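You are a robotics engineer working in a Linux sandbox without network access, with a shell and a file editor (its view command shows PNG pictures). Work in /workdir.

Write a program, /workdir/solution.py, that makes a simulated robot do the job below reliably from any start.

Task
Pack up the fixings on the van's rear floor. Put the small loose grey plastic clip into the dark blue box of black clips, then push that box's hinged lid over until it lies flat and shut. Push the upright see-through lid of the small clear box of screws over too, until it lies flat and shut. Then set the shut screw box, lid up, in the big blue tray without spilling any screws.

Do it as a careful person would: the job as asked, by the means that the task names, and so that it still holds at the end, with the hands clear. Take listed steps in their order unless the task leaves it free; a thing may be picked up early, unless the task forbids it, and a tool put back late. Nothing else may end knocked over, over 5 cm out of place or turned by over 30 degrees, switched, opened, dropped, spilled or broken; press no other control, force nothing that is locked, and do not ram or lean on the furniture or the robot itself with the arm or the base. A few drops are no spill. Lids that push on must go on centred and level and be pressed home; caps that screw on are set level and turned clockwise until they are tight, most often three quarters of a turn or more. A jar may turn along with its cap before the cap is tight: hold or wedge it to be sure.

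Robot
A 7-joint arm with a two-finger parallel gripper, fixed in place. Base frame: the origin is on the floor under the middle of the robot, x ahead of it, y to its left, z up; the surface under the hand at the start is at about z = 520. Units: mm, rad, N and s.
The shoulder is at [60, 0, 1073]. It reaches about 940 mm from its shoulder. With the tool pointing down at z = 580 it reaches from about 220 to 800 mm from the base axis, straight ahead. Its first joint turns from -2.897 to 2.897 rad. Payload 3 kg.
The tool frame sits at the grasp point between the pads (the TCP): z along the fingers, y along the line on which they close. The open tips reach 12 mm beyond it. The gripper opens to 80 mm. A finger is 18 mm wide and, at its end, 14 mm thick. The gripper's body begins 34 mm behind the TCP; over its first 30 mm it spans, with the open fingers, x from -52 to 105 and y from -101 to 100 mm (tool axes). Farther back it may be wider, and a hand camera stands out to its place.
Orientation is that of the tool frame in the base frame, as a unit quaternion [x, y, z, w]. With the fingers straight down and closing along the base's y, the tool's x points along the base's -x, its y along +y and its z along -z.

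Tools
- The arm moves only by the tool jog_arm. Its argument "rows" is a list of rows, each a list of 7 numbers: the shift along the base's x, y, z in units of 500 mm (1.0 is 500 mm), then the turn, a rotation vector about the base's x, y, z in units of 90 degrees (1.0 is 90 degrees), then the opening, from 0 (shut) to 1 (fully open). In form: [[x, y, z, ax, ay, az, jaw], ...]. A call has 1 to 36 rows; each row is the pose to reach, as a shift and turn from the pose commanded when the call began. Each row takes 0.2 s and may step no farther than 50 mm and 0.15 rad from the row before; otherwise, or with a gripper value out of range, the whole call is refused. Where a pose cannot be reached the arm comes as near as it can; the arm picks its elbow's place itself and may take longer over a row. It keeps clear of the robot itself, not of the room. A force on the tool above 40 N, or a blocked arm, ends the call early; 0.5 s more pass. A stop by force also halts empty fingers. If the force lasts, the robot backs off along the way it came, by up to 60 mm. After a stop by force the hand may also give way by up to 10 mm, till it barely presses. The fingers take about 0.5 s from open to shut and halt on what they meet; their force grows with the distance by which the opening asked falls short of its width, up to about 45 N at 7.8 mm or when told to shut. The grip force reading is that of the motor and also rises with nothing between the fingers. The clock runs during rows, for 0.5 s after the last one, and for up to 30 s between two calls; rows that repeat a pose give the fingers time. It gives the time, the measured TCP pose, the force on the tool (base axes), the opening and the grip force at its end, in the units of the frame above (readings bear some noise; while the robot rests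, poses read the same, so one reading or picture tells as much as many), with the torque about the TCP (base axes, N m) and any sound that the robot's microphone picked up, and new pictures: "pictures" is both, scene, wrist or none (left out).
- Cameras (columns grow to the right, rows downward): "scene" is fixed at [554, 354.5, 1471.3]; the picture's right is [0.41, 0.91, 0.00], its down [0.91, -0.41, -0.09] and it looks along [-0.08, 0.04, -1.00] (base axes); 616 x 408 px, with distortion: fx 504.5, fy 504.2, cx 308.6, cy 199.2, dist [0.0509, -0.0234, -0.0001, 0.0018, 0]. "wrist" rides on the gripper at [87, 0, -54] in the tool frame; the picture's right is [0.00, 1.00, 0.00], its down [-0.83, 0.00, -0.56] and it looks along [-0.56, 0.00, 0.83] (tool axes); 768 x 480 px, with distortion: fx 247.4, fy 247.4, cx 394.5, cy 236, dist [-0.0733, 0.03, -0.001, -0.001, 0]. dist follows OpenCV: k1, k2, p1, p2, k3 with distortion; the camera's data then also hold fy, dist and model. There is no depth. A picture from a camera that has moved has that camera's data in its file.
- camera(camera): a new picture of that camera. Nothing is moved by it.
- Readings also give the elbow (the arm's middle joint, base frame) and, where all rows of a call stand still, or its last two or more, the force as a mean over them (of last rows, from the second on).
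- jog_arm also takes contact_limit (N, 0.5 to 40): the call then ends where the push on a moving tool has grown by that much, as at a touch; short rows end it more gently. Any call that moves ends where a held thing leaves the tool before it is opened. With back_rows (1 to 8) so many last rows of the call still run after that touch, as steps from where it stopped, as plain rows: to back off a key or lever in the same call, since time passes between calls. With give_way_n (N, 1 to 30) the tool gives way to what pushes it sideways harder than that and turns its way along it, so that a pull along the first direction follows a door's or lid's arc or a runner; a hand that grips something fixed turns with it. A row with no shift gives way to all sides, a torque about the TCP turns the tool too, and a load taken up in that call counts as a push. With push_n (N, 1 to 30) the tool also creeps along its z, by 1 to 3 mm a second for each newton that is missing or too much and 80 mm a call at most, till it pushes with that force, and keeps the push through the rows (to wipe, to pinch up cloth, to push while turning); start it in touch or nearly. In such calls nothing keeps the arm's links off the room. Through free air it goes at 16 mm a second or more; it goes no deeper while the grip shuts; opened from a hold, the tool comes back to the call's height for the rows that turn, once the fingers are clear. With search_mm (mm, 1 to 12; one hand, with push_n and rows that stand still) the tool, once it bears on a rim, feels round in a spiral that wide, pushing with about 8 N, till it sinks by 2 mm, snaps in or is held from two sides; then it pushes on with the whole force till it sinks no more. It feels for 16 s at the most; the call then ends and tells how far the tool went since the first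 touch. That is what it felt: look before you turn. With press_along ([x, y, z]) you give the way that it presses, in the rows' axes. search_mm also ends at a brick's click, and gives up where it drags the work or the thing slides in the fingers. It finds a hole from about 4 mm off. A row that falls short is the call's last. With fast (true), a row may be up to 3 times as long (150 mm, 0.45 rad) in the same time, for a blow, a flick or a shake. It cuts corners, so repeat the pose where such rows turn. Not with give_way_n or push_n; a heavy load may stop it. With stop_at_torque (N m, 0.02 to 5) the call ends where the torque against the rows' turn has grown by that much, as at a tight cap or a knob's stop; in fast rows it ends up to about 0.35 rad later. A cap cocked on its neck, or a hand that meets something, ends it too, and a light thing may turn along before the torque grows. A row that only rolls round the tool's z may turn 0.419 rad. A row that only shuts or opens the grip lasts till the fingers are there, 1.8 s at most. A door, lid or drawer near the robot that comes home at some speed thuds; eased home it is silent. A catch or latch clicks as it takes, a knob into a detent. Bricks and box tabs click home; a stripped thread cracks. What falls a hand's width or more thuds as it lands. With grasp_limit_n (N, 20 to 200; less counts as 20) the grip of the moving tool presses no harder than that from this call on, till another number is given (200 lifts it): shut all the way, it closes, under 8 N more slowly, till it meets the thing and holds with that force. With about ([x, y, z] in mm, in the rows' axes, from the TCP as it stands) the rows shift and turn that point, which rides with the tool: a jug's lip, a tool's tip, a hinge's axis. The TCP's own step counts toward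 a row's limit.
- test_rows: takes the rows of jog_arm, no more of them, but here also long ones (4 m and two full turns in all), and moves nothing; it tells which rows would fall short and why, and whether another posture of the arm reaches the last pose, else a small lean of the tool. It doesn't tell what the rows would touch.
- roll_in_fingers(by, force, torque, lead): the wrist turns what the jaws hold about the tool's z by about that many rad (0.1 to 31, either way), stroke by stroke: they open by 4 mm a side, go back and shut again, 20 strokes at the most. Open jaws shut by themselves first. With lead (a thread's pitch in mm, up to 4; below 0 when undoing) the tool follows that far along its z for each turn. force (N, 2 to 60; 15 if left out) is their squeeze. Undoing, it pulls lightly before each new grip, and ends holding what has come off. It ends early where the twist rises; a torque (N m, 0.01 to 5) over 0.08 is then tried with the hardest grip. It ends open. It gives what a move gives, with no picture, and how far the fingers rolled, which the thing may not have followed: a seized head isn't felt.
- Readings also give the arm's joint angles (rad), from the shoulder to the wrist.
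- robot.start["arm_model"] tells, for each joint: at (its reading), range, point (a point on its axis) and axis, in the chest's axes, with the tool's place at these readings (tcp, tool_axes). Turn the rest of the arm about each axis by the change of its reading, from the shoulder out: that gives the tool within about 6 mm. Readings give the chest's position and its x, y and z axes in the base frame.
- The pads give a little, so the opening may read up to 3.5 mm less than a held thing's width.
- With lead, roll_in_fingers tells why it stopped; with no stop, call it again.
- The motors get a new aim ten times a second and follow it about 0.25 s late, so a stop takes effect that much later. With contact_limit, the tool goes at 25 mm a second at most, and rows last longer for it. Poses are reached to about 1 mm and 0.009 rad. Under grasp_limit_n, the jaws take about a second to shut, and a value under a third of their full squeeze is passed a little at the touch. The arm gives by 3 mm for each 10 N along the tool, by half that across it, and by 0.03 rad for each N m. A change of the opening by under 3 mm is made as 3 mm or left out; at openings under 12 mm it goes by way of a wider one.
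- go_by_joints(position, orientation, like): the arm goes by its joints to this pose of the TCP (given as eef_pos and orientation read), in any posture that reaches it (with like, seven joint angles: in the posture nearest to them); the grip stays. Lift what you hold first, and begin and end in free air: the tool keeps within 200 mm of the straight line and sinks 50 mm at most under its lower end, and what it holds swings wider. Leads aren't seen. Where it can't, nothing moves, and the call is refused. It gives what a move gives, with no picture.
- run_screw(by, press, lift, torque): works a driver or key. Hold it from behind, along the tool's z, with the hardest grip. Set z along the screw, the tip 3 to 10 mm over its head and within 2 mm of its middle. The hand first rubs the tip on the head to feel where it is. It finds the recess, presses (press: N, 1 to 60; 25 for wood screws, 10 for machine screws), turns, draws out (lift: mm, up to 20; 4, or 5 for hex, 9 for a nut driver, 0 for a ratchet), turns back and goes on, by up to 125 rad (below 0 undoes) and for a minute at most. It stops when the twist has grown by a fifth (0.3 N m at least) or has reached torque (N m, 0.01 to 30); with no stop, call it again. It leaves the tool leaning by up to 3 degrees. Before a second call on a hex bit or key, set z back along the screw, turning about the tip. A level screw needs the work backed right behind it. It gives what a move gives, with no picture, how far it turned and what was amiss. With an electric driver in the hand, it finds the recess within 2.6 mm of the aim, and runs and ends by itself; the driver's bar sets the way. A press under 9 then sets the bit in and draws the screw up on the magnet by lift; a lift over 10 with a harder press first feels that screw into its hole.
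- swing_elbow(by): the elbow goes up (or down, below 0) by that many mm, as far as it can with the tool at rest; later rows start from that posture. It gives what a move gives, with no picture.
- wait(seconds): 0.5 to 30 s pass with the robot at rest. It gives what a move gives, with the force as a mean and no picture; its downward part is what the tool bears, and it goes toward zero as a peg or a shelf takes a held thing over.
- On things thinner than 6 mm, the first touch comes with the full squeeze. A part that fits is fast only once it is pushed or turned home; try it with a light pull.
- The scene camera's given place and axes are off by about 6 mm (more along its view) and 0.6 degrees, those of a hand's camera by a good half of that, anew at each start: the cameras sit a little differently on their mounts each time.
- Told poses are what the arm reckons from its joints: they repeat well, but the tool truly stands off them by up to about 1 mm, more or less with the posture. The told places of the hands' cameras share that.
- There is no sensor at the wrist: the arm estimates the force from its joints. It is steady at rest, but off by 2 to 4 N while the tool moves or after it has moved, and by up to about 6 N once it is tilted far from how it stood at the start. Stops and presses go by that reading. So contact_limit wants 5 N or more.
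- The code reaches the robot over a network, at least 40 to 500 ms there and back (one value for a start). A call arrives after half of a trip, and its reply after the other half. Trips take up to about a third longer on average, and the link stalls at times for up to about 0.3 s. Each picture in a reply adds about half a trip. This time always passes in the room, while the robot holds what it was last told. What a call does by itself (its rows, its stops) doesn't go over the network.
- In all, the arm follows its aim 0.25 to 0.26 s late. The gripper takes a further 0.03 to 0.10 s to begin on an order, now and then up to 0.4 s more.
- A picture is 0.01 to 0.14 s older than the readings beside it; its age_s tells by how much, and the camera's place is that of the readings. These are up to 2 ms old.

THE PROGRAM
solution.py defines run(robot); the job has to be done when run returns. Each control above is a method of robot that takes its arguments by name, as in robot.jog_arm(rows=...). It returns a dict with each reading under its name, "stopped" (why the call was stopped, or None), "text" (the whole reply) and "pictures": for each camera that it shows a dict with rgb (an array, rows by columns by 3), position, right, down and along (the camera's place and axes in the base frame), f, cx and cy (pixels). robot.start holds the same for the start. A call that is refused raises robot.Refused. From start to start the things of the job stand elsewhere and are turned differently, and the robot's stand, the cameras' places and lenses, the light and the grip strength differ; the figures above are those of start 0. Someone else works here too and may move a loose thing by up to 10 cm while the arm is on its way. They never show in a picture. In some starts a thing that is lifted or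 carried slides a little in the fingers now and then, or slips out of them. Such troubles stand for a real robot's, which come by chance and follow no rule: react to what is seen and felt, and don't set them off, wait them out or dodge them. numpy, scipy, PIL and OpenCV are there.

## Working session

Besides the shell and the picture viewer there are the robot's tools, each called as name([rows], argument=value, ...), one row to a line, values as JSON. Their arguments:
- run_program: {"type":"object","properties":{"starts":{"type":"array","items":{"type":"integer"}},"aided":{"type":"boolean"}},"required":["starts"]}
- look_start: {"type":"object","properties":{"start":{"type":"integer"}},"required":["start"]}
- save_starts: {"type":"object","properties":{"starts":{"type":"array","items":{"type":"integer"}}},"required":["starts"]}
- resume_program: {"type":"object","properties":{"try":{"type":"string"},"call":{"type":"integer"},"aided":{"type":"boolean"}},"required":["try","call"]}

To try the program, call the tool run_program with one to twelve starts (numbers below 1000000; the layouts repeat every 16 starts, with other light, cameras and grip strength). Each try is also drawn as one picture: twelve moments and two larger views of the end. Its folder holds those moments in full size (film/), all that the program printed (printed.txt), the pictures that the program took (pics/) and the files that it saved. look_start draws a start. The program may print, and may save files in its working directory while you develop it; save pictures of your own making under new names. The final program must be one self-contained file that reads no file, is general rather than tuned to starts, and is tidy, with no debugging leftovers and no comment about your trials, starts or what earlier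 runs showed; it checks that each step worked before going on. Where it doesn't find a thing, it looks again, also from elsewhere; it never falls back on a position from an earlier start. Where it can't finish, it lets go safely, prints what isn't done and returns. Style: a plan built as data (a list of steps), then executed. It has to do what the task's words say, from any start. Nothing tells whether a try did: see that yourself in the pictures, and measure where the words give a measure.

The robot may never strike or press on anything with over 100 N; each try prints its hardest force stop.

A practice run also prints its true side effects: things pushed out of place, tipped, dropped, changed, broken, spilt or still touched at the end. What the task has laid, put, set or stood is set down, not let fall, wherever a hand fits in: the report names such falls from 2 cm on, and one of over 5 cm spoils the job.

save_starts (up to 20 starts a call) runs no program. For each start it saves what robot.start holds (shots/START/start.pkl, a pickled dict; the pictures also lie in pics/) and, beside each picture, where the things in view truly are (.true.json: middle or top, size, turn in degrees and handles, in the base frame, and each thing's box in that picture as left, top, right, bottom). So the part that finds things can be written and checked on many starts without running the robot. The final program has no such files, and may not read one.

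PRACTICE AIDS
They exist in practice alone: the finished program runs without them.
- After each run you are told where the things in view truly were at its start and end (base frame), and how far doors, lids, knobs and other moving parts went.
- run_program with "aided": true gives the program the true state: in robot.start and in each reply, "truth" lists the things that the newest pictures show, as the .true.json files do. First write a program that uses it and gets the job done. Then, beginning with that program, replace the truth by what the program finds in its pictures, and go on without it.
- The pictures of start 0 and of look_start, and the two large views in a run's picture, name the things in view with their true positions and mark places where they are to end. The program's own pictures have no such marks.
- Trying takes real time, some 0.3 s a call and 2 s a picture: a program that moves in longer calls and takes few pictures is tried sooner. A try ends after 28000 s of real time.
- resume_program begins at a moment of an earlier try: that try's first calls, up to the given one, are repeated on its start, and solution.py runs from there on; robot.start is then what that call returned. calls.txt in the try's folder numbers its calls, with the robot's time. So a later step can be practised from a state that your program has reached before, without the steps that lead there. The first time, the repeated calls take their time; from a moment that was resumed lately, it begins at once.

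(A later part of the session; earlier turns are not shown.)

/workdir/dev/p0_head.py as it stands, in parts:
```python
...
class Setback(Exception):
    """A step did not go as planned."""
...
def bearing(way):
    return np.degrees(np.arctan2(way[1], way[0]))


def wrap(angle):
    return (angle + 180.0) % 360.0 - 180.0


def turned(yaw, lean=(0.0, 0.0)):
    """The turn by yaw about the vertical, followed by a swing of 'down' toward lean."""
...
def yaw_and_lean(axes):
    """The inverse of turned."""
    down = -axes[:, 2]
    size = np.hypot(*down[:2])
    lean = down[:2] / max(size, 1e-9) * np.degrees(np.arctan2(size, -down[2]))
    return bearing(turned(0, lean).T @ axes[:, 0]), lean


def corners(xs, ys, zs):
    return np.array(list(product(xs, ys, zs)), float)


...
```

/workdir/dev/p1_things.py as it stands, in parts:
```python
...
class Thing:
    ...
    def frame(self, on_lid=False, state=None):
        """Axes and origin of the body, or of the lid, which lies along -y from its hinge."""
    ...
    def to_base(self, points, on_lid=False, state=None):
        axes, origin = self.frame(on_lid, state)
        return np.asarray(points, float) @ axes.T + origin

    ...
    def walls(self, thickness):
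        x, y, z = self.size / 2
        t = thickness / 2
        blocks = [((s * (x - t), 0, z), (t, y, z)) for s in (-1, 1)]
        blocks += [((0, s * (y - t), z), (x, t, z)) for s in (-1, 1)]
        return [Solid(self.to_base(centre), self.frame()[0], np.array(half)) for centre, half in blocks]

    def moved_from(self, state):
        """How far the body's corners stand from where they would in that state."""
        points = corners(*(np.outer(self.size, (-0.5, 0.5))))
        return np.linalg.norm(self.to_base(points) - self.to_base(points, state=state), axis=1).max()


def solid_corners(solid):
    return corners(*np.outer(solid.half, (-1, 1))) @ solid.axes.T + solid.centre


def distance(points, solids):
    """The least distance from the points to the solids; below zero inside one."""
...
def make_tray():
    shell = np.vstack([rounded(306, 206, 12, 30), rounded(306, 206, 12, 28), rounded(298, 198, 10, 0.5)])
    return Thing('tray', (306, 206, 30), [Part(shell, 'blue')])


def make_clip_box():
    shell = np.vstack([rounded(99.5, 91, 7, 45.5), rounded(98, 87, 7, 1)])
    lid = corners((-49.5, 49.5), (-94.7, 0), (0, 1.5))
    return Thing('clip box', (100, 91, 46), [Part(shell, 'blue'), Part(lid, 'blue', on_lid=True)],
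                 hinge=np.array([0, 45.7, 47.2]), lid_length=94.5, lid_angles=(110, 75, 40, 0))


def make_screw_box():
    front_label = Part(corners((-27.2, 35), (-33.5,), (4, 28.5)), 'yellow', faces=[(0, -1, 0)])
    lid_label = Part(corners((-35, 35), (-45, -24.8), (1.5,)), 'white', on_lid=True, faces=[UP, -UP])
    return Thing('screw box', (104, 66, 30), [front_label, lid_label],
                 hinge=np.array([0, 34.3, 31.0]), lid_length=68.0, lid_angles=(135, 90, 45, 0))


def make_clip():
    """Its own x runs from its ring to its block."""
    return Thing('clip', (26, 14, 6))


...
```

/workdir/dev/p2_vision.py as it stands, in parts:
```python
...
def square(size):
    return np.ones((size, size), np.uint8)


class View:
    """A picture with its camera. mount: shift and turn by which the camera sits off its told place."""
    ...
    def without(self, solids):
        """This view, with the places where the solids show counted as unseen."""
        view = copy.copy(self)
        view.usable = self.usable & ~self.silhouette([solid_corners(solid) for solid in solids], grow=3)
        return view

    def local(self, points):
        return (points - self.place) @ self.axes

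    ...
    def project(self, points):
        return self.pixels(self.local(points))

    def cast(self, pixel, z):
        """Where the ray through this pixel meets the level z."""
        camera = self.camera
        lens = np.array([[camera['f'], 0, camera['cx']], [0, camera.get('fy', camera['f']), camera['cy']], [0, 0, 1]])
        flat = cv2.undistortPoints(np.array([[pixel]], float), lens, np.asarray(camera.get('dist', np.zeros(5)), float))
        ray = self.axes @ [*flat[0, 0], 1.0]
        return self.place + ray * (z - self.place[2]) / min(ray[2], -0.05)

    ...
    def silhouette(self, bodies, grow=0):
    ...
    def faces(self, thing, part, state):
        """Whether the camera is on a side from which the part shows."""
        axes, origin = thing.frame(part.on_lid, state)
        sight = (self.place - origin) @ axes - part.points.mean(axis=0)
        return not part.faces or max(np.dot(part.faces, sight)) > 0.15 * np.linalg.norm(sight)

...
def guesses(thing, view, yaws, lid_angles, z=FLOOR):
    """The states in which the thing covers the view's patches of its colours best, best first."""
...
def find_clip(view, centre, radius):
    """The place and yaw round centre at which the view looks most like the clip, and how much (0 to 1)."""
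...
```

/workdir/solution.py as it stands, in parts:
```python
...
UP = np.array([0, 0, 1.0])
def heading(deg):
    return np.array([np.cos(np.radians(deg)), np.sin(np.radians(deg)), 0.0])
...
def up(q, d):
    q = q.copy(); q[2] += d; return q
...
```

```bash
cd /workdir/dev; cat > p3_hand.py <<'E'
# ---------------------------------------------------------------- the hand and the arm

# Measures of the hand, in the tool frame.
CAMERA_PLACE = np.array([87.0, 0.0, -54.0])
CAMERA_AXES = np.array([[0, -0.826, -0.563], [1, 0, 0], [0, -0.563, 0.826]])
TIP, PAD, FINGER = 12.3, 9.5, 14.0    # a finger's end, half its width, its thickness
BODY_BLOCKS = [((-21, -101, -70), (21, 101, -34)), ((-31, -103, -128), (31, 103, -70)),
               ((-53, -18, -90), (-29, 18, -45)), ((73, -15, -84), (106, 15, -47)),
               ((25, -10, -95), (80, 10, -68)), ((-45, -45, -200), (45, 45, -128))]
WIDE, SHUT = 80.0, 0.0
OPENING = 6
SAFE_Z = FLOOR + 175    # at this height of the TCP the hand clears the open lids
TURN_RANGE = (-100, 195)    # the wrist's range of yaw, counted from straight outward


def finger_blocks(opening):
    blocks = [((-PAD, 0, -12), (PAD, FINGER, TIP)), ((-10.5, 5, -34), (10.5, 26, -12))]
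    return [(np.array(block) + [0, opening / 2, 0]) * [1, side, 1] for block in blocks for side in (-1, 1)]


def skin(low, high, spacing):
    """Points all over a block's faces."""
    points = corners(*(np.linspace(a, b, int(np.ceil(abs(b - a) / spacing)) + 1) for a, b in zip(low, high)))
    return points[(np.isclose(points, low) | np.isclose(points, high)).any(axis=1)]


BODY_SKIN = np.vstack([skin(*block, 8) for block in BODY_BLOCKS])
FINGER_SKIN = np.vstack([skin(*block, 5) for block in finger_blocks(0)[1::2]])


def pose(place, yaw, lean=(0.0, 0.0), opening=WIDE):
    """A pose of the hand. Its fingers point down, swung toward lean; its camera looks along yaw."""
    least = bearing(place) + sum(TURN_RANGE) / 2 - 180
    return np.array([*place, least + (yaw - least) % 360, *lean[:2], opening], float)


def tool_axes(yaw, lean):
    return turned(yaw, lean[:2]) * [-1, 1, -1]


def from_tool(points, q):
    return np.asarray(points) @ tool_axes(q[YAW], q[4:6]).T + q[:3]


def to_tool(points, q):
    return (points - q[:3]) @ tool_axes(q[YAW], q[4:6])


def at_height(q, z):
    return np.r_[q[:2], z, q[3:]]


def raised(q, by):
    return at_height(q, q[2] + by)


def opened(q, opening):
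    return np.r_[q[:OPENING], opening]


def along(path, step, turn):
    """Poses along the path, after its first, no more than step and turn apart."""
    poses = []
    for a, b in zip(path, path[1:]):
        count = np.ceil(max(1, np.linalg.norm((b - a)[:3]) / step, np.linalg.norm((b - a)[3:6]) / turn))
        poses += list(np.linspace(a, b, int(count) + 1)[1:])
    return poses


def clearance(path, solids, load=np.zeros((0, 3))):
    """How near the hand, with the points of its load, comes to the solids along the path."""
    gap = np.inf
    for q in sorted([path[0], *along(path, 14, 8)], key=lambda q: q[2]):
        finger = FINGER_SKIN + [0, q[OPENING] / 2, 0]
        body = from_tool(BODY_SKIN, q)
        points = np.vstack([from_tool(np.vstack([finger, finger * [1, -1, 1], load]), q), body[body[:, 2] < SAFE_Z]])
        gap = min(gap, body[:, 2].min() - FLOOR - 15, distance(points, solids))
        if gap < 0:
            break
    return gap


class Arm:
    """The robot's arm, moved by poses in the base frame."""

    def __init__(self, robot):
        self.robot = robot
        self.shoulder = np.array(robot.start['chest position']) + [60, 0, 0]
        self.opening, self.clicks = WIDE, 0
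        self.note(robot.start)

    def note(self, reading):
        self.reading = reading
        self.width, self.force = reading['grip_width'], np.array(reading['ft_force'])
        self.clicks += 'click' in str(reading.get('heard'))
        axes = Rotation.from_quat(reading['orientation']).as_matrix()
        self.pose = pose(reading['eef_pos'], *yaw_and_lean(axes * [-1, 1, -1]), self.opening)

    def reach_margin(self, q):
        """By how much the arm's links could stretch beyond this pose."""
        if not TURN_RANGE[0] <= q[YAW] - bearing(q[:3] - self.shoulder) <= TURN_RANGE[1]:
            return -np.inf
        fingers = tool_axes(q[YAW], q[4:6])[:, 2]
        flange = q[:3] - 207 * fingers - self.shoulder
        aside = (flange @ fingers) * fingers - flange
        wrist = flange + 88 * aside / np.linalg.norm(aside)
        out, down = np.hypot(*wrist[:2]), -wrist[2]
        dip = min(0.4125, np.arctan2(down, out))
        return 392.8 - np.hypot(out - 326.6 * np.cos(dip), down - 326.6 * np.sin(dip))

    def rows(self, origin, poses):
        back = tool_axes(origin[YAW], origin[4:6]).T
        turns = Rotation.from_matrix([tool_axes(q[YAW], q[4:6]) @ back for q in poses]).as_rotvec(degrees=True)
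        return [np.r_[(q - origin)[:3] / 500, turn / 90, np.clip(q[OPENING] / WIDE, 0, 1)].tolist()
                for q, turn in zip(poses, turns)]

    def can_follow(self, path):
        poses = along([self.pose, *path], 300, 45)
        return 'every row is in reach' in self.robot.test_rows(rows=self.rows(self.pose, poses))['text']

    def move(self, *path, step=40.0, **options):
        """Move through the poses of the path; returns whether it got to the end with no stop."""
        poses = [self.pose, *along([self.pose, *path], step, 7.5)]
        for first in range(0, len(poses) - 1, 22):
            origin, *part = poses[first:first + 23]
            self.opening = part[-1][OPENING]
            self.note(self.robot.jog_arm(rows=self.rows(origin, part), **options))
            if self.reading['stopped']:
                return False
        return True

    def go(self, *path, **options):
        if not self.move(*path, **options):
            raise Setback(f"the arm was stopped ({self.reading['stopped']})")

    def creep(self, *path):
        """Move slowly, and not on against anything firm."""
        self.go(*path, step=4.0, contact_limit=12)

    def route(self, goal):
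        """The way to goal over the top of everything."""
        level = max(SAFE_Z, min(self.pose[2], goal[2]))
        return [at_height(q, max(level, q[2])) for q in (self.pose, goal)] + [goal]

    def travel(self, goal):
        if np.linalg.norm((goal - self.pose)[:6]) > 2 or goal[OPENING] != self.opening:
            self.go(*self.route(goal))

    def set_jaws(self, opening, **options):
        self.move(*[opened(self.pose, opening)] * 4, **options)

    def feel_down(self, expected):
        """Sink to a touch, which is expected at this height; returns how far above that it came."""
        for _ in range(5):
            before = self.pose[2]
            if self.move(at_height(self.pose, expected - 6), step=1.0, contact_limit=5):
                break
            if self.pose[2] < expected + 1.5 or before - self.pose[2] < 1.0:
                break
        return self.pose[2] - expected

    def holds(self, least, most):
        return self.opening == SHUT and least < self.width < most


E
cat > p4_sight.py <<'E'
# ---------------------------------------------------------------- finding the things

LID_SHUT = 8.0    # a lid seen under this angle lies on its box
CLIP_MATCH = 0.6


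def is_sound(found):
    return found.tried >= 24 and found.fitting >= 0.6 * found.tried


class Scene:
    """What is known of the things' places, and the looking that keeps it true."""

    def __init__(self, arm):
        self.arm, self.mount = arm, np.zeros(6)
        self.tray, self.clip = make_tray(), make_clip()
        self.clip_box, self.screw_box = self.boxes = make_clip_box(), make_screw_box()

    def solids(self, *but):
        """All that stands in the hand's way, but for these things."""
        boxes = [box for box in self.boxes if box not in but and box.state is not None]
        return self.tray.walls(9) + [solid for box in boxes for solid in (box.body(), box.lid())]

    def ground(self, place):
        """The height of what a thing stands on at this place."""
        return FLOOR + 3 * self.tray.holds(place)

    def look(self, camera='wrist'):
        picture = self.arm.robot.camera(camera=camera)['pictures'][camera]
        return View(picture, self.mount, self.arm.width) if camera == 'wrist' else View(picture)

    def look_pose(self, target, yaw, back, z):
        """The pose, drawn in to the arm's reach, in which the camera stands back from target."""
        q = pose([*(target + (CAMERA_PLACE[0] - back) * heading(yaw))[:2], z], yaw)
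        while -np.inf < self.arm.reach_margin(q) < 6 and np.hypot(*q[:2]) > 400:
            q[:2] *= 0.99
        return q

    def in_sight(self, target, q, but=()):
        camera = from_tool(CAMERA_PLACE, q)
        return distance(np.linspace(target + 8 * UP, camera, 60), self.solids(*but)) > 4

    def views_of(self, target, yaw, back, but=()):
        """Views of target from one side after another: near ones first, then wider ones."""
        sides = (0, 70, -70, 140, -140)
        near = [self.look_pose(target, yaw + side, back, SAFE_Z + 5) for side in sides]
        near.sort(key=lambda q: not self.in_sight(target, q, but))
        wide = [self.look_pose(target, yaw + side, 170, SAFE_Z + 65) for side in (*sides, 180)]
        for q in near + wide:
            if self.arm.reach_margin(q) > 0 and self.arm.can_follow(self.arm.route(q)):
                self.arm.travel(q)
                yield self.look()

    def guess_tray(self):
        """The tray's rough state, from the start pose or from poses turned and drawn back from it."""
        start = self.arm.pose
        for back, turn in ((0, 0), (0, 80), (80, -70), (120, 160)):
            self.arm.travel(pose(start[:3] - back * heading(bearing(start)), start[YAW] + turn))
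            for camera in ('scene', 'wrist'):
                states = guesses(self.tray, self.look(camera), range(0, 180, 10), (0,))
                if states:
                    yield states[0]

    def find_tray(self):
        """Fit the tray from two sides; as it stays put, that also tells how the camera sits."""
        for state in self.guess_tray():
            views = []
            for side in (150, 0):
                self.arm.travel(self.look_pose(state[:3], bearing(state) + side, 87, FLOOR + 270))
                views.append(self.look())
                for guess in guesses(self.tray, views[-1], range(0, 180, 10), (0,))[:1]:
                    state = fit(self.tray, guess, views[-1:], [30, 30, 0, 8, 0, 0, 0]).state
            found = fit(self.tray, state, views, [30, 30, 0, 5, 0, 0, 0], fit_mount=True)
            if found.fitting > max(200, 0.75 * found.tried):
                self.tray.state, self.mount = found.state, found.mount
                return
        raise Setback('the tray was not found')

    def clear_view(self, thing, view):
        """The view without what could be taken for this thing."""
        if thing is self.clip_box:
            return view.without([self.tray.body()])
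        if thing is self.screw_box:
            return view.without([] if self.clip_box.state is None else [self.clip_box.body(), self.clip_box.lid()])
        return view.without(self.solids())

    def fit_box(self, box, guess, view):
        guess = np.r_[guess[:2], self.ground(guess[:3]), guess[YAW], 0, 0, guess[LID]]
        return fit(box, guess, [view], [20, 20, 0, 12, 0, 0, 20])

    def spot_box(self, box, view):
        """Find the box in the view, where it was or anywhere else; returns whether it was found."""
        view = self.clear_view(box, view)
        fits = [] if box.state is None else [self.fit_box(box, box.state, view)]
        if not fits or not is_sound(fits[0]) or fits[0].fitting < 0.72 * fits[0].tried:
            yaws = range(0, 360, 15) if box.state is None else box.state[YAW] + np.arange(-90, 91, 15)
            fits += [self.fit_box(box, guess, view) for guess in guesses(box, view, yaws, box.lid_angles)[:4]]
        fits = [found for found in fits if is_sound(found) and -10 < found.state[LID] < 160]
        if fits:
            box.state = max(fits, key=lambda found: 2 * found.fitting - found.tried).state
        return bool(fits)

    def spot_clip(self, view, centre, radius):
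        """Find the clip on the floor or in the tray round centre; returns whether it was found."""
        place, yaw, score = find_clip(self.clear_view(self.clip, view), np.r_[centre[:2], FLOOR + 3], radius)
        if score < CLIP_MATCH:
            return False
        ground = self.ground(place)
        self.clip.state = np.r_[view.cast(view.project(place), ground + 3)[:2], ground, yaw, 0, 0, 0]
        return True

    def shows_clip_in_box(self, view):
        """Whether a grey patch of the clip's size shows between the clip box's walls."""
        box = self.clip_box
        mouth = view.silhouette([box.to_base(corners((-45, 45), (-40, 40), (box.size[2],)))])
        grey = (np.abs(view.warmth) < 0.2) & (view.rgb[..., 1] > 0.2 * view.light) & mouth & view.usable
        scale = view.camera['f'] / view.local(box.to_base(15 * UP))[2]
        grey = cv2.morphologyEx(grey.astype(np.uint8), cv2.MORPH_OPEN, square(max(2, round(2.5 * scale))))
        areas = cv2.connectedComponentsWithStats(grey)[2][1:, cv2.CC_STAT_AREA] / scale ** 2
        return areas.max(initial=0) > 50

    def locate_box(self, box):
        if box.state is None:
            target, yaw = self.tray.state[:3] + 150 * heading(bearing(self.tray.state)), bearing(self.tray.state)
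        else:
            target, yaw = box.state[:3], box.state[YAW] + 90
        for view in self.views_of(target, yaw, 90, but=[box]):
            if self.spot_box(box, view):
                for other in self.boxes:
                    if other is not box and other.state is not None:
                        self.spot_box(other, view)
                return
        raise Setback(f'the {box.name} was not found')

    def locate_clip(self):
        known = self.clip.state is not None
        target = self.clip.state[:3] if known else np.mean([box.state[:3] for box in self.boxes], axis=0)
        for view in self.views_of(target, self.arm.pose[YAW], 50):
            for box in self.boxes:
                self.spot_box(box, view)
            if self.spot_clip(view, target, 130) or self.spot_clip(view, target, 280):
                return
            if self.shows_clip_in_box(view):
                self.clip.state = self.clip_box.state.copy()
                return
        raise Setback('the clip was not found')

    def locate(self, thing):
        if thing is self.clip:
            self.locate_clip()
        else:
            self.locate_box(thing)

    def spot(self, thing):
        """Look from where the hand is; returns whether the thing shows."""
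        if thing is self.clip:
            return self.spot_clip(self.look(), thing.state[:3], 110)
        return self.spot_box(thing, self.look())


E
cat > p5_moves.py <<'E'
# ---------------------------------------------------------------- ways to do each move

# A way to do a move: what speaks against it, the pose from which it is looked over, and its poses.
Option = namedtuple('Option', 'cost hover path')


def tips_of(yaw, lean, ys):
    """The corners of a finger's end, from the TCP, in the base's axes."""
    return corners((-PAD, PAD), ys, (TIP,)) @ tool_axes(yaw, lean).T


def clip_grasps(scene):
    """Grips with the fingertips on the floor; the clip may lie nearer to one finger, which draws it in."""
    clip = scene.clip
    for turn, tilt, aside in product(range(0, 360, 10), range(-30, 31, 5), (0, 8, -8, 16, -16, 23, -23, 29, -29)):
        yaw, askew = clip.state[YAW] + turn, abs(turn % 180 - 90)
        extent = np.abs(heading(askew)) @ clip.size
        opening = min(WIDE, extent + 14 + 2 * abs(aside))
        if opening < extent + 4 + 2 * abs(aside):
            continue
        lean = tilt * heading(yaw)
        edge = np.linspace((-PAD, 0, TIP), (PAD, 0, TIP), 9) @ tool_axes(yaw, lean).T
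        lowest = edge[:, 2].min()
        bite = np.average(edge, axis=0, weights=np.maximum(4 + lowest - edge[:, 2], 0))
        place = clip.state[:3] + aside * heading(yaw + 90) - [*bite[:2], lowest]
        grip = pose(place, yaw, lean, opening)
        cost = 0.1 * min(askew, 100 - askew) + 0.06 * abs(tilt) + 0.3 * abs(aside)
        yield Option(cost + 0.004 * abs(grip[YAW] - scene.arm.pose[YAW]), raised(grip, 40), [grip])


def clip_releases(scene):
    """Ways to carry the clip low to its box and down between the walls, to just over the black clips."""
    box, here = scene.clip_box, scene.arm.pose
    outward = heading(bearing(box.state))
    for level, turn, tilt, x, y in product((75, 105, 135, 175), range(0, 360, 30), (0, 8, 16, 24),
                                           (0, 12, -12), (-12, 0, 12)):
        yaw, lean = box.state[YAW] + turn, tilt * outward
        tips = tips_of(yaw, lean, (-20, 20))
        place = box.to_base([x, y, 29]) - [*tips.mean(axis=0)[:2], tips[:, 2].min()]
        low = pose(place, yaw, lean, scene.arm.width + 12)
        cost = 0.03 * level + 0.01 * abs(low[YAW] - here[YAW]) + 0.05 * (tilt + abs(x)) + 0.02 * abs(y + 12)
        lifted = opened(at_height(here, max(FLOOR + level, here[2])), low[OPENING])
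        yield Option(cost + 0.02 * abs(wrap(turn - 90)), lifted, [at_height(low, lifted[2]), low])


def lid_sweeps(scene, box):
    """Ways for a fingertip to come down behind the lid and follow its arc till it is nearly shut."""
    outward = heading(bearing(box.state))
    angles = np.linspace(box.state[LID], 10, int(abs(box.state[LID] - 10) / 10) + 2)
    for flip, askew, tilt, x in product((0, 180), (0, 20, -20, 40, -40), range(0, 31, 6), (0, 15, -15, 30, -30)):
        yaw, lean = box.state[YAW] + flip + askew, tilt * outward
        rear = 1 if flip == 0 else -1
        for opening, ys in ((WIDE, rear * (WIDE / 2 + np.array([0, FINGER]))), (SHUT, (-FINGER, FINGER))):
            tips, path = tips_of(yaw, lean, ys), []
            for angle, gap in [(angles[0], 18)] + [(angle, 1.5) for angle in angles]:
                axes, hinge = box.frame(on_lid=True, state=np.r_[box.state[:LID], angle])
                own = tips @ axes
                touching = np.average(own, axis=0, weights=np.exp((own[:, 2].min() - own[:, 2]) / 3))
                spot = np.array([x, 16 - box.lid_length, gap]) - [*touching[:2], own[:, 2].min()]
                path.append(pose(hinge + axes @ spot, yaw, lean, opening))
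            cost = 0.08 * (abs(askew) + tilt) + 0.06 * abs(x) + 2 * (opening == SHUT)
            yield Option(cost + 0.004 * abs(path[0][YAW] - scene.arm.pose[YAW]), raised(path[0], 35), path)


def lid_presses(scene, box):
    """Poses of the shut fingers on the shut lid, near its free edge."""
    outward = heading(bearing(box.state))
    for turn, tilt, x in product(range(0, 360, 30), range(0, 31, 6), (0, 10, -10, 20, -20, 30, -30)):
        yaw, lean = box.state[YAW] + turn, tilt * outward
        tips = tips_of(yaw, lean, (-FINGER, FINGER))
        touching = np.average(tips, axis=0, weights=np.exp(tips[:, 2].min() - tips[:, 2]))
        spot = box.to_base(box.hinge + [x, 11 - box.lid_length, 2.0])
        down = pose(spot - [*touching[:2], tips[:, 2].min()], yaw, lean, SHUT)
        cost = 0.08 * tilt + 0.1 * abs(x) + 0.02 * abs(down[YAW] - scene.arm.pose[YAW])
        yield Option(cost, raised(down, 40), [down])


def box_grasps(scene):
    """Grips across the screw box's width, as near to its middle and as low as can be."""
    box = scene.screw_box
    for flip, tilt, x, z in product((0, 180), range(-35, 36, 5), range(-42, 43, 6), (18, 21, 24)):
        yaw, lean = yaw_and_lean(box.frame()[0] @ turned(flip, (tilt, 0)))
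        grip = pose(box.to_base([x, 0, z]), yaw, lean)
        cost = 0.05 * abs(tilt) + 0.15 * abs(x) + 0.25 * z + 0.004 * abs(grip[YAW] - scene.arm.pose[YAW])
        yield Option(cost, raised(grip, 45), [grip])


def box_set_downs(scene):
    """Ways to lift the held screw box just over the tray's rim and to stand it level on the tray's floor."""
    box, tray, here = scene.screw_box, scene.tray, scene.arm.pose
    axes, origin = box.frame()
    grip_place, grip_axes = (here[:3] - origin) @ axes, axes.T @ turned(here[YAW], here[4:6])
    for turn, x, y in product((0, 20, -20, 45, -45), (0, 30, -30), (0, 15, -15)):
        level = turned(box.state[YAW] + turn)
        foot = tray.to_base([x, y, 3])
        down = pose(foot + level @ grip_place, *yaw_and_lean(level @ grip_axes), here[OPENING])
        lifted = raised(here, max(10, FLOOR + tray.size[2] + 12 - origin[2]))
        cost = 0.04 * abs(turn) + 0.03 * (abs(x) + abs(y))
        yield Option(cost, lifted, [raised(down, tray.size[2] + 9), down])


def choose(arm, options, gap_of, first_leg):
    """The option that is in reach and best for its cost and its clearance, which gap_of measures."""
    queue = [(option.cost, number, False, option) for number, option in enumerate(options)]
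    heapq.heapify(queue)
    while queue:
        cost, number, weighed, option = heapq.heappop(queue)
        if weighed:
            if arm.can_follow(first_leg(option.hover) + option.path):
                return option
            continue
        margin = min(arm.reach_margin(q) for q in (*option.path, option.hover))
        gap = gap_of(option) if margin > 1.5 else 0
        if gap > 2.5:
            heapq.heappush(queue, (cost + 0.8 * max(0, 9 - gap) + 0.5 * max(0, 5 - margin), number, True, option))
    return None


E
cat > p6_job.py <<'E'
# ---------------------------------------------------------------- the job

CLIP_WIDTHS, BOX_WIDTHS = (3.0, 31.0), (60.0, 70.0)
HARDEST_PRESS = 37.0


class Job:
    """The steps of the job, and the checks that they worked."""

    def __init__(self, robot):
        self.arm = Arm(robot)
        self.scene = Scene(self.arm)
        self.things = {thing.name: thing for thing in (self.scene.clip, *self.scene.boxes)}
        self.latched = set()

    def from_above(self, options, solids):
        """Choose among options whose first pose is reached straight down."""
        def gap_of(option):
            return clearance([at_height(option.hover, SAFE_Z), option.path[0]], solids)
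        return choose(self.arm, options, gap_of, self.arm.route)

    def approach(self, thing, plan):
        """Hover where plan() says, and plan anew until the thing is seen to stand as the plan took it."""
        for _ in range(6):
            option, planned = plan(), thing.state.copy()
            if option is None:
                raise Setback(f'the hand cannot get at the {thing.name}')
            self.arm.travel(option.hover)
            if not self.scene.spot(thing):
                self.scene.locate(thing)
            if thing.moved_from(planned) < 4 and abs(thing.state[LID] - planned[LID]) < 8:
                shift = np.r_[(thing.state - planned)[:2], np.zeros(5)]
                if min(self.arm.reach_margin(q + shift) for q in option.path) < 0.5:
                    shift[:] = 0
                if np.linalg.norm(self.arm.pose[:3] - option.hover[:3]) > 10:
                    self.arm.travel(option.hover)
                return [q + shift for q in option.path]
        raise Setback(f'the {thing.name} does not stay where it is')

    def find_things(self):
        scene = self.scene
        if scene.tray.state is None:
            scene.find_tray()
        view = scene.look()
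        for box in scene.boxes:
            if not scene.spot_box(box, view):
                scene.locate(box)

    def things_are_found(self):
        return all(thing.state is not None for thing in (self.scene.tray, *self.scene.boxes))

    def pick_clip(self):
        arm, scene = self.arm, self.scene
        grip, = self.approach(scene.clip, lambda: self.from_above(clip_grasps(scene), scene.solids()))
        arm.creep(raised(grip, 20), raised(grip, 7))
        if arm.feel_down(grip[2]) > 3:
            raise Setback('a finger came down on something')
        arm.move(raised(arm.pose, 0.7))
        arm.set_jaws(SHUT, grasp_limit_n=20)
        arm.move(raised(arm.pose, 12), step=6)
        if not arm.holds(*CLIP_WIDTHS):
            raise Setback('the fingers missed the clip')

    def stow_clip(self):
        arm, scene, box = self.arm, self.scene, self.scene.clip_box
        scene.locate(scene.clip)
        if box.holds(scene.clip.state[:3]):
            return
        self.pick_clip()
        for _ in range(4):
            planned = box.state.copy()
            solids = scene.solids(box) + box.walls(3) + [box.lid()]
            option = choose(arm, clip_releases(scene),
                            lambda option: clearance([option.hover, *option.path], solids) - 4, lambda q: [q])
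            if option is None:
                raise Setback('the hand cannot get into the clip box')
            lifted, over, low = (opened(q, SHUT) for q in (option.hover, *option.path))
            arm.go(lifted, over, step=25)
            if not scene.spot(box):
                scene.locate(box)
            if not arm.holds(*CLIP_WIDTHS):
                raise Setback('the clip slipped out of the fingers')
            if box.moved_from(planned) < 5:
                break
        else:
            raise Setback('the clip box does not stay where it is')
        if np.linalg.norm(arm.pose[:3] - over[:3]) > 10:
            arm.travel(over)
        arm.go(at_height(low, low[2] + 33))
        arm.creep(low)
        if not arm.holds(*CLIP_WIDTHS):
            raise Setback('the clip slipped out of the fingers')
        arm.set_jaws(option.path[-1][OPENING])
        scene.clip.state = box.state.copy()
        arm.go(raised(arm.pose, 40), step=15)

    def clip_is_in_box(self):
        scene, box = self.scene, self.scene.clip_box
        for _, view in zip(range(3), scene.views_of(box.state[:3], box.state[YAW] + 90, 30, but=[box])):
            scene.spot_box(box, view)
            if scene.spot_clip(view, box.state[:3], 220):
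                return False
            if scene.shows_clip_in_box(view):
                return True
        return box.holds(scene.clip.state[:3])

    def sweep_lid(self, box):
        arm, scene = self.arm, self.scene

        def gap_of(option):
            down = clearance([at_height(option.hover, SAFE_Z), option.path[0]], scene.solids())
            return down if down < 0 else min(down, clearance(option.path, scene.solids(box) + [box.body()]) + 2)

        path = self.approach(box, lambda: choose(arm, lid_sweeps(scene, box), gap_of, arm.route))
        arm.creep(*path)
        box.state[LID] = 5
        arm.go(raised(arm.pose, 40), step=20)

    def press_lid(self, box):
        arm, scene = self.arm, self.scene
        down, = self.approach(box, lambda: self.from_above(lid_presses(scene, box), scene.solids(box)))
        if box.state[LID] > 25:
            raise Setback(f'the lid of the {box.name} still stands open')
        clicks = arm.clicks
        arm.creep(raised(down, 22), raised(down, 9))
        unloaded = arm.force[2]
        arm.feel_down(down[2] + 3)
        while arm.clicks == clicks and arm.force[2] - unloaded < HARDEST_PRESS and arm.pose[2] > down[2] - 12:
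            if not arm.move(raised(arm.pose, -1.5)):
                break
        if arm.clicks == clicks:
            arm.move(raised(arm.pose, 35), step=10)
            arm.creep(raised(down, 8))
            home = abs(arm.feel_down(down[2])) < 1.8
        if arm.clicks > clicks or home:
            self.latched.add(box.name)
            box.state[LID] = 0
        arm.go(raised(arm.pose, 45), step=15)

    def shut_lid(self, box):
        self.latched.discard(box.name)
        self.scene.locate(box)
        if box.state[LID] > 15:
            self.sweep_lid(box)
        self.press_lid(box)

    def lid_is_shut(self, box):
        self.scene.locate(box)
        return box.name in self.latched and box.state[LID] < LID_SHUT

    def set_in_tray(self, box):
        arm, scene = self.arm, self.scene
        if not self.lid_is_shut(box):
            self.shut_lid(box)
            if not self.lid_is_shut(box):
                raise Setback(f'the lid of the {box.name} is not shut')
        if self.stands_in_tray(box):
            return

        def gap_of(option):
            grip = option.path[0]
            gap = clearance([at_height(grip, SAFE_Z), grip], scene.solids(box))
            return min(gap, distance(from_tool(BODY_SKIN, grip), [box.body(), box.lid()]))

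        grip, = self.approach(box, lambda: choose(arm, box_grasps(scene), gap_of, arm.route))
        arm.creep(raised(grip, 32), grip)
        arm.set_jaws(SHUT, grasp_limit_n=40)
        if not arm.holds(*BOX_WIDTHS):
            raise Setback(f'the fingers missed the {box.name}')
        load = to_tool(box.to_base(skin((-52, -33, 0), (52, 33, 32), 10)), arm.pose)
        solids = scene.solids(box)
        option = choose(arm, box_set_downs(scene),
                        lambda option: clearance([opened(q, WIDE) for q in (option.hover, *option.path)], solids, load),
                        lambda q: [q])
        if option is None:
            raise Setback(f'there is no free way for the {box.name} to the tray')
        over, down = option.path
        arm.go(option.hover, step=10)
        arm.go(over, step=12)
        if arm.feel_down(down[2]) > 25 or not arm.holds(*BOX_WIDTHS):
            raise Setback(f'the {box.name} did not come down well')
        arm.set_jaws(WIDE)
        box.state[:3] = from_tool(load, arm.pose).mean(axis=0)
        arm.go(raised(arm.pose, 50), step=12)

    def stands_in_tray(self, box):
        return self.scene.tray.holds(solid_corners(box.body()), margin=4)

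    def is_in_tray(self, box):
        return self.lid_is_shut(box) and self.stands_in_tray(box)

    def clear_hand(self):
        self.arm.go(opened(at_height(self.arm.pose, SAFE_Z + 60), WIDE))

    def hand_is_clear(self):
        return clearance([self.arm.pose], self.scene.solids()) > 50

    def let_go(self):
        """Set down whatever is held, open the fingers and draw the hand up."""
        arm = self.arm
        if arm.holds(3, WIDE):
            arm.feel_down(FLOOR + TIP)
            arm.set_jaws(min(WIDE, arm.width + 14))
        arm.move(at_height(arm.pose, max(arm.pose[2], SAFE_Z)), step=15)


Step = namedtuple('Step', 'text act check things tries')

PLAN = [
    Step('find the tray and the boxes', Job.find_things, Job.things_are_found, (), 2),
    Step('put the clip into the clip box', Job.stow_clip, Job.clip_is_in_box, (), 8),
    Step("shut the clip box's lid", Job.shut_lid, Job.lid_is_shut, ('clip box',), 4),
    Step("shut the screw box's lid", Job.shut_lid, Job.lid_is_shut, ('screw box',), 4),
    Step('set the screw box in the tray', Job.set_in_tray, Job.is_in_tray, ('screw box',), 6),
    Step('take the hand away', Job.clear_hand, Job.hand_is_clear, (), 2),
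]


def carry_out(job, step):
    """Try the step until its check passes; returns whether it did."""
    things = [job.things[name] for name in step.things]
    for _ in range(step.tries):
        try:
            step.act(job, *things)
            if step.check(job, *things):
                return True
            raise Setback('the check failed')
        except (Setback, job.arm.robot.Refused) as why:
            print(f'Setback at "{step.text}": {why}')
            job.let_go()
    return False


def run(robot):
    job = Job(robot)
    for number, step in enumerate(PLAN):
        if not carry_out(job, step):
            print('Not done: ' + '; '.join(left.text for left in PLAN[number:]))
            return
        print(f'Done: {step.text}')
E
cat > dbg.py <<'E'


# ---- development wrapper
import time as _time
_run = run
def run(robot):
    np.set_printoptions(precision=1, suppress=True, linewidth=200)
    log = open('log.txt', 'w'); T = {}
    def say(*a):
        print(*a, file=log); log.flush()
    globals()['say'] = say
    def truth(r):
        for t in r.get('truth', []) or []:
            n = t['name']
            if n in ('curtain clip', 'clip box', 'screw box'):
                new = (t['centre'], t['yaw'], t['tilt'])
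            elif n.endswith('lid'): new = t['now']
            else: continue
            if n not in T or (abs(T[n] - new) > .5 if n.endswith('lid') else np.linalg.norm(np.subtract(T[n][0], new[0])) > 1.5 or abs(T[n][2] - new[2]) > 1):
                say('      TRUTH', n, new)
                T[n] = new
    truth(robot.start)
    class R:
        start = robot.start; Refused = robot.Refused; n = 0
        def __getattr__(s, name):
            def call(**kw):
                r = getattr(robot, name)(**kw); R.n += 1
                if name == 'jog_arm':
                    say(f"  {R.n} t{r['clock']:.0f} jog{len(kw['rows'])}", {k[:7]: v for k, v in kw.items() if k != 'rows'} or '', np.array(r['eef_pos']), 'F', np.array(r['ft_force']), 'w', r['grip_width'], r['stopped'] or '', r.get('heard') or '')
                elif name == 'test_rows':
                    if 'every row is in reach' not in r['text']: say(f'  {R.n} test', r['text'][:200])
                else: say(f'  {R.n} {name}', kw)
                truth(r)
                return r
            return call
    def wrapm(cls, name, show):
        f = getattr(cls, name)
        def g(*a, **k):
            t0 = _time.process_time(); r = f(*a, **k); say('   ', name, show(a, r), f'({_time.process_time() - t0:.1f}s)'); return r
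        setattr(cls, name, g)
    wrapm(Scene, 'spot_box', lambda a, r: (a[1].name, r, a[1].state))
    wrapm(Scene, 'spot_clip', lambda a, r: (r, a[0].clip.state))
    wrapm(Scene, 'shows_clip_in_box', lambda a, r: r)
    wrapm(Scene, 'find_tray', lambda a, r: (a[0].tray.state, a[0].mount))
    G = globals(); _choose = G['choose']; _print = print
    def choose2(arm, options, gap_of, leg):
        t0 = _time.process_time(); o = _choose(arm, options, gap_of, leg)
        say('    choose', getattr(options, '__name__', ''), None if o is None else (round(o.cost, 1), o.path[0], round(gap_of(o), 1), round(min(arm.reach_margin(q) for q in o.path), 1)), f'({_time.process_time() - t0:.1f}s)')
        return o
    G['choose'] = choose2
    def print2(*a, **k):
        if 'file' in k: return _print(*a, **k)
        say('##', *a)
        if not str(a[0]).startswith('Done'): _print(*a)
    G['print'] = print2
    _run(R())
E
cat > build.sh <<'E'
#!/bin/bash
cd /workdir/dev
if [ "$1" = final ]; then cat p[0-9]_*.py > ../solution.py; else cat p[0-9]_*.py dbg.py $2 > ../solution.py; fi
python -m pyflakes ../solution.py 2>/dev/null || python -m py_compile ../solution.py
E
chmod +x build.sh; ./build.sh dbg; wc ../solution.py
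```

```text
 1176  6379 54437 ../solution.py
```

run_program(starts=[0], aided=true)

```text
start 0: the program ran to its end; ended at 157 s after 93 calls; force stops 0; side effects: none; picture: runs/010_start0/film.png
truly, at the start (base frame, mm): curtain clip middle [617.0, 476.0, 523.0], turned -45.0 degrees; clip box middle [665.0, 354.0, 543.0], turned -45.0 degrees; clip box lid middle [710.0, 399.0, 612.0], turned to 110.0 degrees (shut 0.0, open 110.0); screw box lid middle [538.0, 624.0, 585.0], turned to 90.0 degrees (shut 0.0, open 150.0); screw box middle [545.0, 590.0, 535.0], turned 12.0 degrees; bonded parts tray top [403.0, 460.0, 523.0], turned -45.0 degrees; insulating tape middle [679.0, 170.0, 529.0], turned -45.0 degrees; trim clip middle [627.0, 355.0, 534.0], turned -45.0 degrees; trim clip middle [646.0, 335.0, 534.0], turned -45.0 degrees; trim clip middle [667.0, 316.0, 534.0], turned -45.0 degrees; bonded parts tray middle [403.0, 460.0, 535.0], turned -45.0 degrees; trim clip middle [646.0, 372.0, 534.0], turned -45.0 degrees; trim clip middle [663.0, 356.0, 534.0], turned -45.0 degrees; trim clip middle [684.0, 336.0, 534.0], turned -45.0 degrees; trim clip middle [662.0, 391.0, 534.0], turned -45.0 degrees; trim clip middle [684.0, 369.0, 534.0], turned -45.0 degrees
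truly, at the end (base frame, mm): clip box middle [665.0, 354.0, 543.0], turned -45.0 degrees; clip box lid middle [664.0, 352.0, 568.0], turned to -0.0 degrees (shut 0.0, open 110.0); screw box lid middle [404.0, 461.0, 556.0], turned to -0.0 degrees (shut 0.0, open 150.0); screw box middle [404.0, 461.0, 539.0], turned 12.0 degrees; bonded parts tray top [403.0, 460.0, 523.0], turned -45.0 degrees; screw middle [420.0, 444.0, 549.0], turned -165.0 degrees; screw middle [396.0, 439.0, 549.0], turned -163.0 degrees; screw middle [412.0, 482.0, 549.0], turned -174.0 degrees; screw middle [388.0, 477.0, 549.0], turned 17.0 degrees; screw middle [441.0, 462.0, 549.0], turned -167.0 degrees; screw middle [369.0, 447.0, 549.0], turned -174.0 degrees; screw middle [444.0, 449.0, 549.0], turned 10.0 degrees; screw middle [372.0, 434.0, 549.0], turned -164.0 degrees; screw middle [436.0, 487.0, 549.0], turned -168.0 degrees; screw middle [364.0, 472.0, 549.0], turned 8.0 degrees; screw middle [423.0, 450.0, 543.0], turned 108.0 degrees
truly, parts that move: clip box lid turns from 0 (shut) to 110 (open) degrees: 110 at the start, -0 to 110 on the way, -0 at the end; screw box lid turns from 0 (shut) to 150 (open) degrees: 90 at the start, -0 to 90 on the way, -0 at the end
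```

```bash
cd /workdir; cut -c1-170 runs/010_start0/log.txt
```

```text
      TRUTH curtain clip ([617.0, 476.0, 523.0], -45.0, 0)
      TRUTH clip box ([665.0, 354.0, 543.0], -45.0, 0)
      TRUTH clip box lid 110.0
      TRUTH screw box lid 90.0
      TRUTH screw box ([545.0, 590.0, 535.0], 12.0, 0)
  1 camera {'camera': 'scene'}
  2 t5 jog22  [396.5 393.8 794.6] F [ 0.6 -0.6 -0.4] w 80.0  
  3 t7 jog7  [391.8 463.1 789.9] F [ 1.2 -0.5 -0.1] w 80.0  
  4 camera {'camera': 'wrist'}
  5 t12 jog22  [403.9 460.2 790.1] F [ 0.5  0.5 -0.9] w 80.0  
  6 t13 jog1  [403.8 460.2 790. ] F [ 0.5  0.6 -0.8] w 80.0  
  7 camera {'camera': 'wrist'}
    find_tray (array([405. , 460.4, 520. , 135.3,   0. ,   0. ,   0. ]), array([-2.1,  0.6, -4.5, -0.4,  0.1,  0.1])) (0.5s)
  8 camera {'camera': 'wrist'}
    spot_box ('clip box', True, array([667.5, 355.5, 520. , 315.6,   0. ,   0. , 109.4])) (0.3s)
    spot_box ('screw box', True, array([546. , 591. , 520. ,  11.9,   0. ,   0. ,  91. ])) (0.4s)
## Done: find the tray and the boxes
  10 t17 jog9  [631.9 500.9 700.3] F [0.6 0.6 0.1] w 80.0  
  11 camera {'camera': 'wrist'}
    spot_box ('clip box', True, array([668. , 354.4, 520. , 315.3,   0. ,   0. , 110. ])) (0.1s)
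    spot_box ('screw box', True, array([546.6, 590.5, 520. ,  12.4,   0. ,   0. ,  90.4])) (0.0s)
    spot_clip (True, array([619.8, 476.3, 520. ,  45. ,   0. ,   0. ,   0. ])) (0.7s)
    choose clip_grasps (np.float64(3.9), array([620.3, 476.1, 533.8, -15. ,   9.7,  -2.6,  43.5]), np.float64(8.2), np.float64(1.7)) (0.9s)
  13 t22 jog14  [619.8 476.7 573.4] F [-0.4 -0.1 -0.1] w 44.1  
  14 camera {'camera': 'wrist'}
    spot_clip (True, array([619.8, 475.3, 520. ,  42. ,   0. ,   0. ,   0. ])) (0.6s)
  15 t25 jog9 {'contact': 12} [620.4 474.7 540.4] F [-0.1 -0.3  0.5] w 44.1  
  16 t28 jog13 {'contact': 5} [621.  475.5 534.7] F [ 0.8  0.6 -0.1] w 44.1 stopped in row 11: the force on the tool changed by as much as was asked; the commanded pose n
  17 t29 jog1  [620.8 474.7 534.8] F [ 1.   0.6 -0.4] w 44.1  
  18 t31 jog4 {'grasp_l': 20} [620.5 474.8 535.7] F [-0.2  0.1  0.5] w 24.9  
      TRUTH curtain clip ([617.0, 474.0, 524.0], -45.0, 0)
  19 t32 jog2  [620.6 475.  547.1] F [ 0.7  0.2 -0.8] w 24.9  
      TRUTH curtain clip ([617.0, 474.0, 535.0], -45.0, 0)
    choose clip_releases (np.float64(4.7), array([666.4, 353.6, 625. ,  15.3,   7.1,   3.7,  36.9]), np.float64(5.2), np.float64(50.7)) (8.8s)
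  21 t44 jog10  [666.2 353.7 624.8] F [ 0.8  0.7 -1.3] w 24.9  
      TRUTH curtain clip ([663.0, 352.0, 613.0], -15.0, 3)
  22 camera {'camera': 'wrist'}
    spot_box ('clip box', True, array([668.8, 355.9, 520. , 315.2,   0. ,   0. , 107.5])) (0.1s)
  23 t44 jog1  [666.9 353.5 597.3] F [ 0.5  0.3 -0.5] w 24.9  
      TRUTH curtain clip ([663.0, 352.0, 586.0], -15.0, 3)
  24 t47 jog9 {'contact': 12} [666.4 353.2 562.6] F [-0.1 -0.3  0.2] w 24.9  
      TRUTH curtain clip ([663.0, 352.0, 551.0], -15.0, 3)
  25 t48 jog4  [666.3 353.1 562.5] F [ 0.  -0.3  0.1] w 37.1  
      TRUTH curtain clip ([663.0, 351.0, 547.0], -15.0, 0)
  26 t49 jog3  [665.6 353.1 601.8] F [ 1.7  0.1 -0.9] w 37.1  
  28 t52 jog9  [709.5 396.9 700.3] F [-0.9  0.2 -0.9] w 80.0  
  29 camera {'camera': 'wrist'}
    spot_box ('clip box', True, array([667.3, 353.9, 520. , 315.3,   0. ,   0. , 110.6])) (0.0s)
    spot_clip (False, array([668.8, 355.9, 520. , 315.2,   0. ,   0. , 107.5])) (1.5s)
    shows_clip_in_box True (0.0s)
## Done: put the clip into the clip box
  31 t55 jog4  [665.6 351.2 700.7] F [ 0.3  0.3 -0.8] w 80.0  
  32 camera {'camera': 'wrist'}
    spot_box ('clip box', True, array([668.2, 355.1, 520. , 315.4,   0. ,   0. , 109.2])) (0.0s)
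    spot_box ('screw box', True, array([546.1, 590.1, 520. ,  12.4,   0. ,   0. ,  89.4])) (0.0s)
    choose lid_sweeps (np.float64(0.4), array([702.3, 389.6, 647.7, -44.6,   0. ,   0. ,  80. ]), np.float64(9.7), np.float64(21.2)) (0.5s)
  34 t59 jog14  [701.6 389.8 681.7] F [ 0.6  0.8 -0.7] w 80.0  
  35 camera {'camera': 'wrist'}
    spot_box ('clip box', True, array([667.4, 353.4, 520. , 315. ,   0. ,   0. , 110.1])) (0.0s)
  36 t65 jog22 {'contact': 12} [671.5 358.4 658.5] F [ 0.6  0.5 -0.1] w 80.0  
      TRUTH clip box lid 88.9
  37 t70 jog22 {'contact': 12} [626.6 312.2 626.3] F [ 0.4  0.9 -0.3] w 80.0  
      TRUTH clip box lid 34.2
  38 t72 jog10 {'contact': 12} [615.1 300.1 595.8] F [-0.1  0.8 -0.3] w 80.0  
      TRUTH clip box lid 9.2
  39 t73 jog2  [613.9 299.7 635.7] F [ 0.3  1.  -0.9] w 80.0  
    choose lid_presses (np.float64(0.0), array([640.6, 326.7, 581.5, -45. ,   0. ,   0. ,   0. ]), np.float64(78.5), np.float64(74.3)) (0.1s)
  41 t75 jog5  [640.7 327.4 622.7] F [0.2 0.1 0.2] w 60.0  
  42 camera {'camera': 'wrist'}
    spot_box ('clip box', True, array([666.6, 353.7, 520. , 315.2,   0. ,   0. ,   9.7])) (0.4s)
  43 t78 jog9 {'contact': 12} [640.2 326.7 589.5] F [ 0.  -0.2  0.1] w 0.0  
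      TRUTH clip box lid 3.4
  44 t80 jog11 {'contact': 5} [640.5 326.6 586.6] F [0.5 0.3 2. ] w 0.0 stopped in row 7: the force on the tool changed by as much as was asked; the commanded pose now li
      TRUTH clip box lid 2.4
  45 t81 jog9 {'contact': 5} [640.6 326.6 586.5] F [0.3 0.4 2.2] w 0.0 stopped in row 5: the force on the tool changed by as much as was asked; the commanded pose now lie
  46 t82 jog1  [640.6 326.6 586.1] F [-0.8 -0.4  4.2] w 0.0  
  47 t83 jog1  [640.3 326.6 585.6] F [-1.9 -1.   7.2] w 0.0  
      TRUTH clip box lid 1.7
  48 t84 jog1  [640.7 326.6 583. ] F [-0.5  0.1  3.8] w 0.0  click
      TRUTH clip box lid -0.0
  49 t85 jog3  [640.2 326.2 626. ] F [ 1.   0.2 -0.8] w 0.0  
  51 t89 jog16  [664.4 352.1 700.5] F [-0.6 -0.3 -0.9] w 80.0  
  52 camera {'camera': 'wrist'}
    spot_box ('clip box', True, array([666.9, 353.5, 520. , 315.4,   0. ,   0. ,   0.7])) (0.1s)
    spot_box ('screw box', True, array([546.1, 590.2, 520. ,  12.4,   0. ,   0. ,  89.6])) (0.0s)
## Done: shut the clip box's lid
  54 t92 jog10  [546.5 586.7 700.1] F [ 0.7 -0.4 -0.3] w 80.0  
  55 camera {'camera': 'wrist'}
    spot_box ('screw box', True, array([547.3, 591.2, 520. ,  12.4,   0. ,   0. ,  90.5])) (0.0s)
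    spot_box ('clip box', False, array([666.9, 353.5, 520. , 315.4,   0. ,   0. ,   0.7])) (0.0s)
    choose lid_sweeps (np.float64(0.8), array([543.7, 602.8, 612.7,  12.4,   4.1,   4.4,  80. ]), np.float64(14.1), np.float64(5.2)) (0.4s)
  57 t96 jog15  [543.5 603.6 647.7] F [ 0.9 -0.2 -0.2] w 80.0  
  58 camera {'camera': 'wrist'}
    spot_box ('screw box', True, array([546.6, 590.7, 520. ,  12.2,   0. ,   0. ,  90.6])) (0.0s)
  59 t101 jog22 {'contact': 12} [552.6 565.8 609.9] F [ 0.   1.2 -0.8] w 80.0  
      TRUTH screw box lid 64.9
  60 t106 jog19 {'contact': 12} [561.6 531.3 572.3] F [-0.2  0.1 -0.6] w 80.0  
      TRUTH screw box lid 7.7
  61 t106 jog2  [561.6 531.6 612.3] F [ 0.6  0.4 -1.7] w 80.0  
    choose lid_presses (np.float64(1.0), array([555.3, 581. , 568.3,  12.2,   8.2,   8.8,   0. ]), np.float64(37.4), np.float64(7.7)) (0.1s)
  63 t109 jog8  [555.1 580.9 608.9] F [ 0.1  0.7 -0.6] w 48.4  
  64 camera {'camera': 'wrist'}
    spot_box ('screw box', True, array([547.2, 591.1, 520. ,  12.2,   0. ,   0. ,  10.4])) (0.0s)
  65 t112 jog9 {'contact': 12} [555.9 581.3 576.7] F [ 0.1  0.1 -1.9] w 0.0  
      TRUTH screw box lid 6.9
  66 t114 jog12 {'contact': 5} [557.  582.1 571.7] F [-0.2 -0.2  0.1] w 0.0 stopped in row 10: the force on the tool changed by as much as was asked; the commanded pose n
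      TRUTH screw box lid 3.1
  67 t115 jog1  [556.5 581.5 571. ] F [-1.2 -1.3  2.7] w 0.0  
  68 t116 jog1  [556.8 581.8 570.6] F [-1.  -0.9  3.3] w 0.0  
  69 t117 jog1  [557.1 581.7 570.2] F [ 0.5 -0.4  4.5] w 0.0  
  70 t117 jog1  [557.1 581.8 569.7] F [-0.7 -1.7  6.5] w 0.0  
      TRUTH screw box lid 2.4
  71 t118 jog1  [556.9 581.8 567.8] F [ 0.3 -0.7  6.6] w 0.0  click
      TRUTH screw box lid -0.0
  72 t119 jog3  [555.6 580.8 607.8] F [ 1.   0.8 -1.3] w 0.0  
  74 t123 jog17  [548.4 588.9 700.8] F [ 0.2 -0.3 -0.4] w 80.0  
  75 camera {'camera': 'wrist'}
    spot_box ('screw box', True, array([546.2, 591.1, 520. ,  12.1,   0. ,   0. ,   2.9])) (0.0s)
    spot_box ('clip box', False, array([666.9, 353.5, 520. , 315.4,   0. ,   0. ,   0.7])) (0.0s)
## Done: shut the screw box's lid
  77 camera {'camera': 'wrist'}
    spot_box ('screw box', True, array([546.3, 591.1, 520. ,  12.1,   0. ,   0. ,   2.9])) (0.0s)
    spot_box ('clip box', False, array([666.9, 353.5, 520. , 315.4,   0. ,   0. ,   0.7])) (0.0s)
    choose box_grasps (np.float64(9.3), array([528.7, 587.3, 541. , 192.1,  19.6,   4.2,  80. ]), np.float64(9.2), np.float64(6.0)) (0.5s)
  79 t128 jog17  [528.6 587.2 586.4] F [ 1.9  0.  -1.3] w 80.0  
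  80 camera {'camera': 'wrist'}
    spot_box ('screw box', True, array([546.1, 591.1, 520. ,  12. ,   0. ,   0. ,   1.7])) (0.0s)
  81 t132 jog12 {'contact': 12} [528.9 587.4 540.6] F [ 1.7  0.2 -0.3] w 80.0  
  82 t133 jog4 {'grasp_l': 40} [528.6 587.4 540.5] F [ 1.1 -0.7  1.9] w 66.1  
    choose box_set_downs (0.0, array([387.5, 456.7, 582.5, 192. ,  19.6,   4.3,   0. ]), np.float64(12.0), np.float64(138.7)) (0.1s)
  84 t135 jog5  [528.6 586.5 582.4] F [ 0.5  0.9 -2.7] w 66.1  
      TRUTH screw box ([545.0, 590.0, 577.0], 12.0, 0)
  85 t139 jog16  [387.1 457.3 582.6] F [ 0.3  1.5 -2.2] w 66.1  
      TRUTH screw box ([403.0, 460.0, 577.0], 12.0, 0)
  86 t144 jog22 {'contact': 5} [387.5 457.6 560.9] F [ 1.   0.1 -2.4] w 66.1  
      TRUTH screw box ([404.0, 461.0, 555.0], 12.0, 0)
  87 t148 jog22 {'contact': 5} [387.4 457.4 544.4] F [ 0.9  0.3 -0.4] w 66.1 stopped in row 21: the force on the tool changed by as much as was asked; the commanded pose 
      TRUTH screw box ([404.0, 460.0, 539.0], 12.0, 0)
  88 t150 jog4  [387.5 457.4 544.3] F [ 0.5  0.4 -0.8] w 80.0  
  89 t152 jog5  [387.3 457.7 594.6] F [ 0.7  0.1 -1. ] w 80.0  
  91 t156 jog17  [405.7 458.3 699.3] F [-0.7 -0.8 -0.7] w 80.0  
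  92 camera {'camera': 'wrist'}
    spot_box ('screw box', True, array([405.5, 461.7, 523. ,  12.2,   0. ,   0. ,   3.7])) (0.0s)
    spot_box ('clip box', False, array([666.9, 353.5, 520. , 315.4,   0. ,   0. ,   0.7])) (0.1s)
## Done: set the screw box in the tray
  93 t157 jog2  [405.7 457.8 754.7] F [-0.8  0.1 -1.2] w 80.0  
## Done: take the hand away
```

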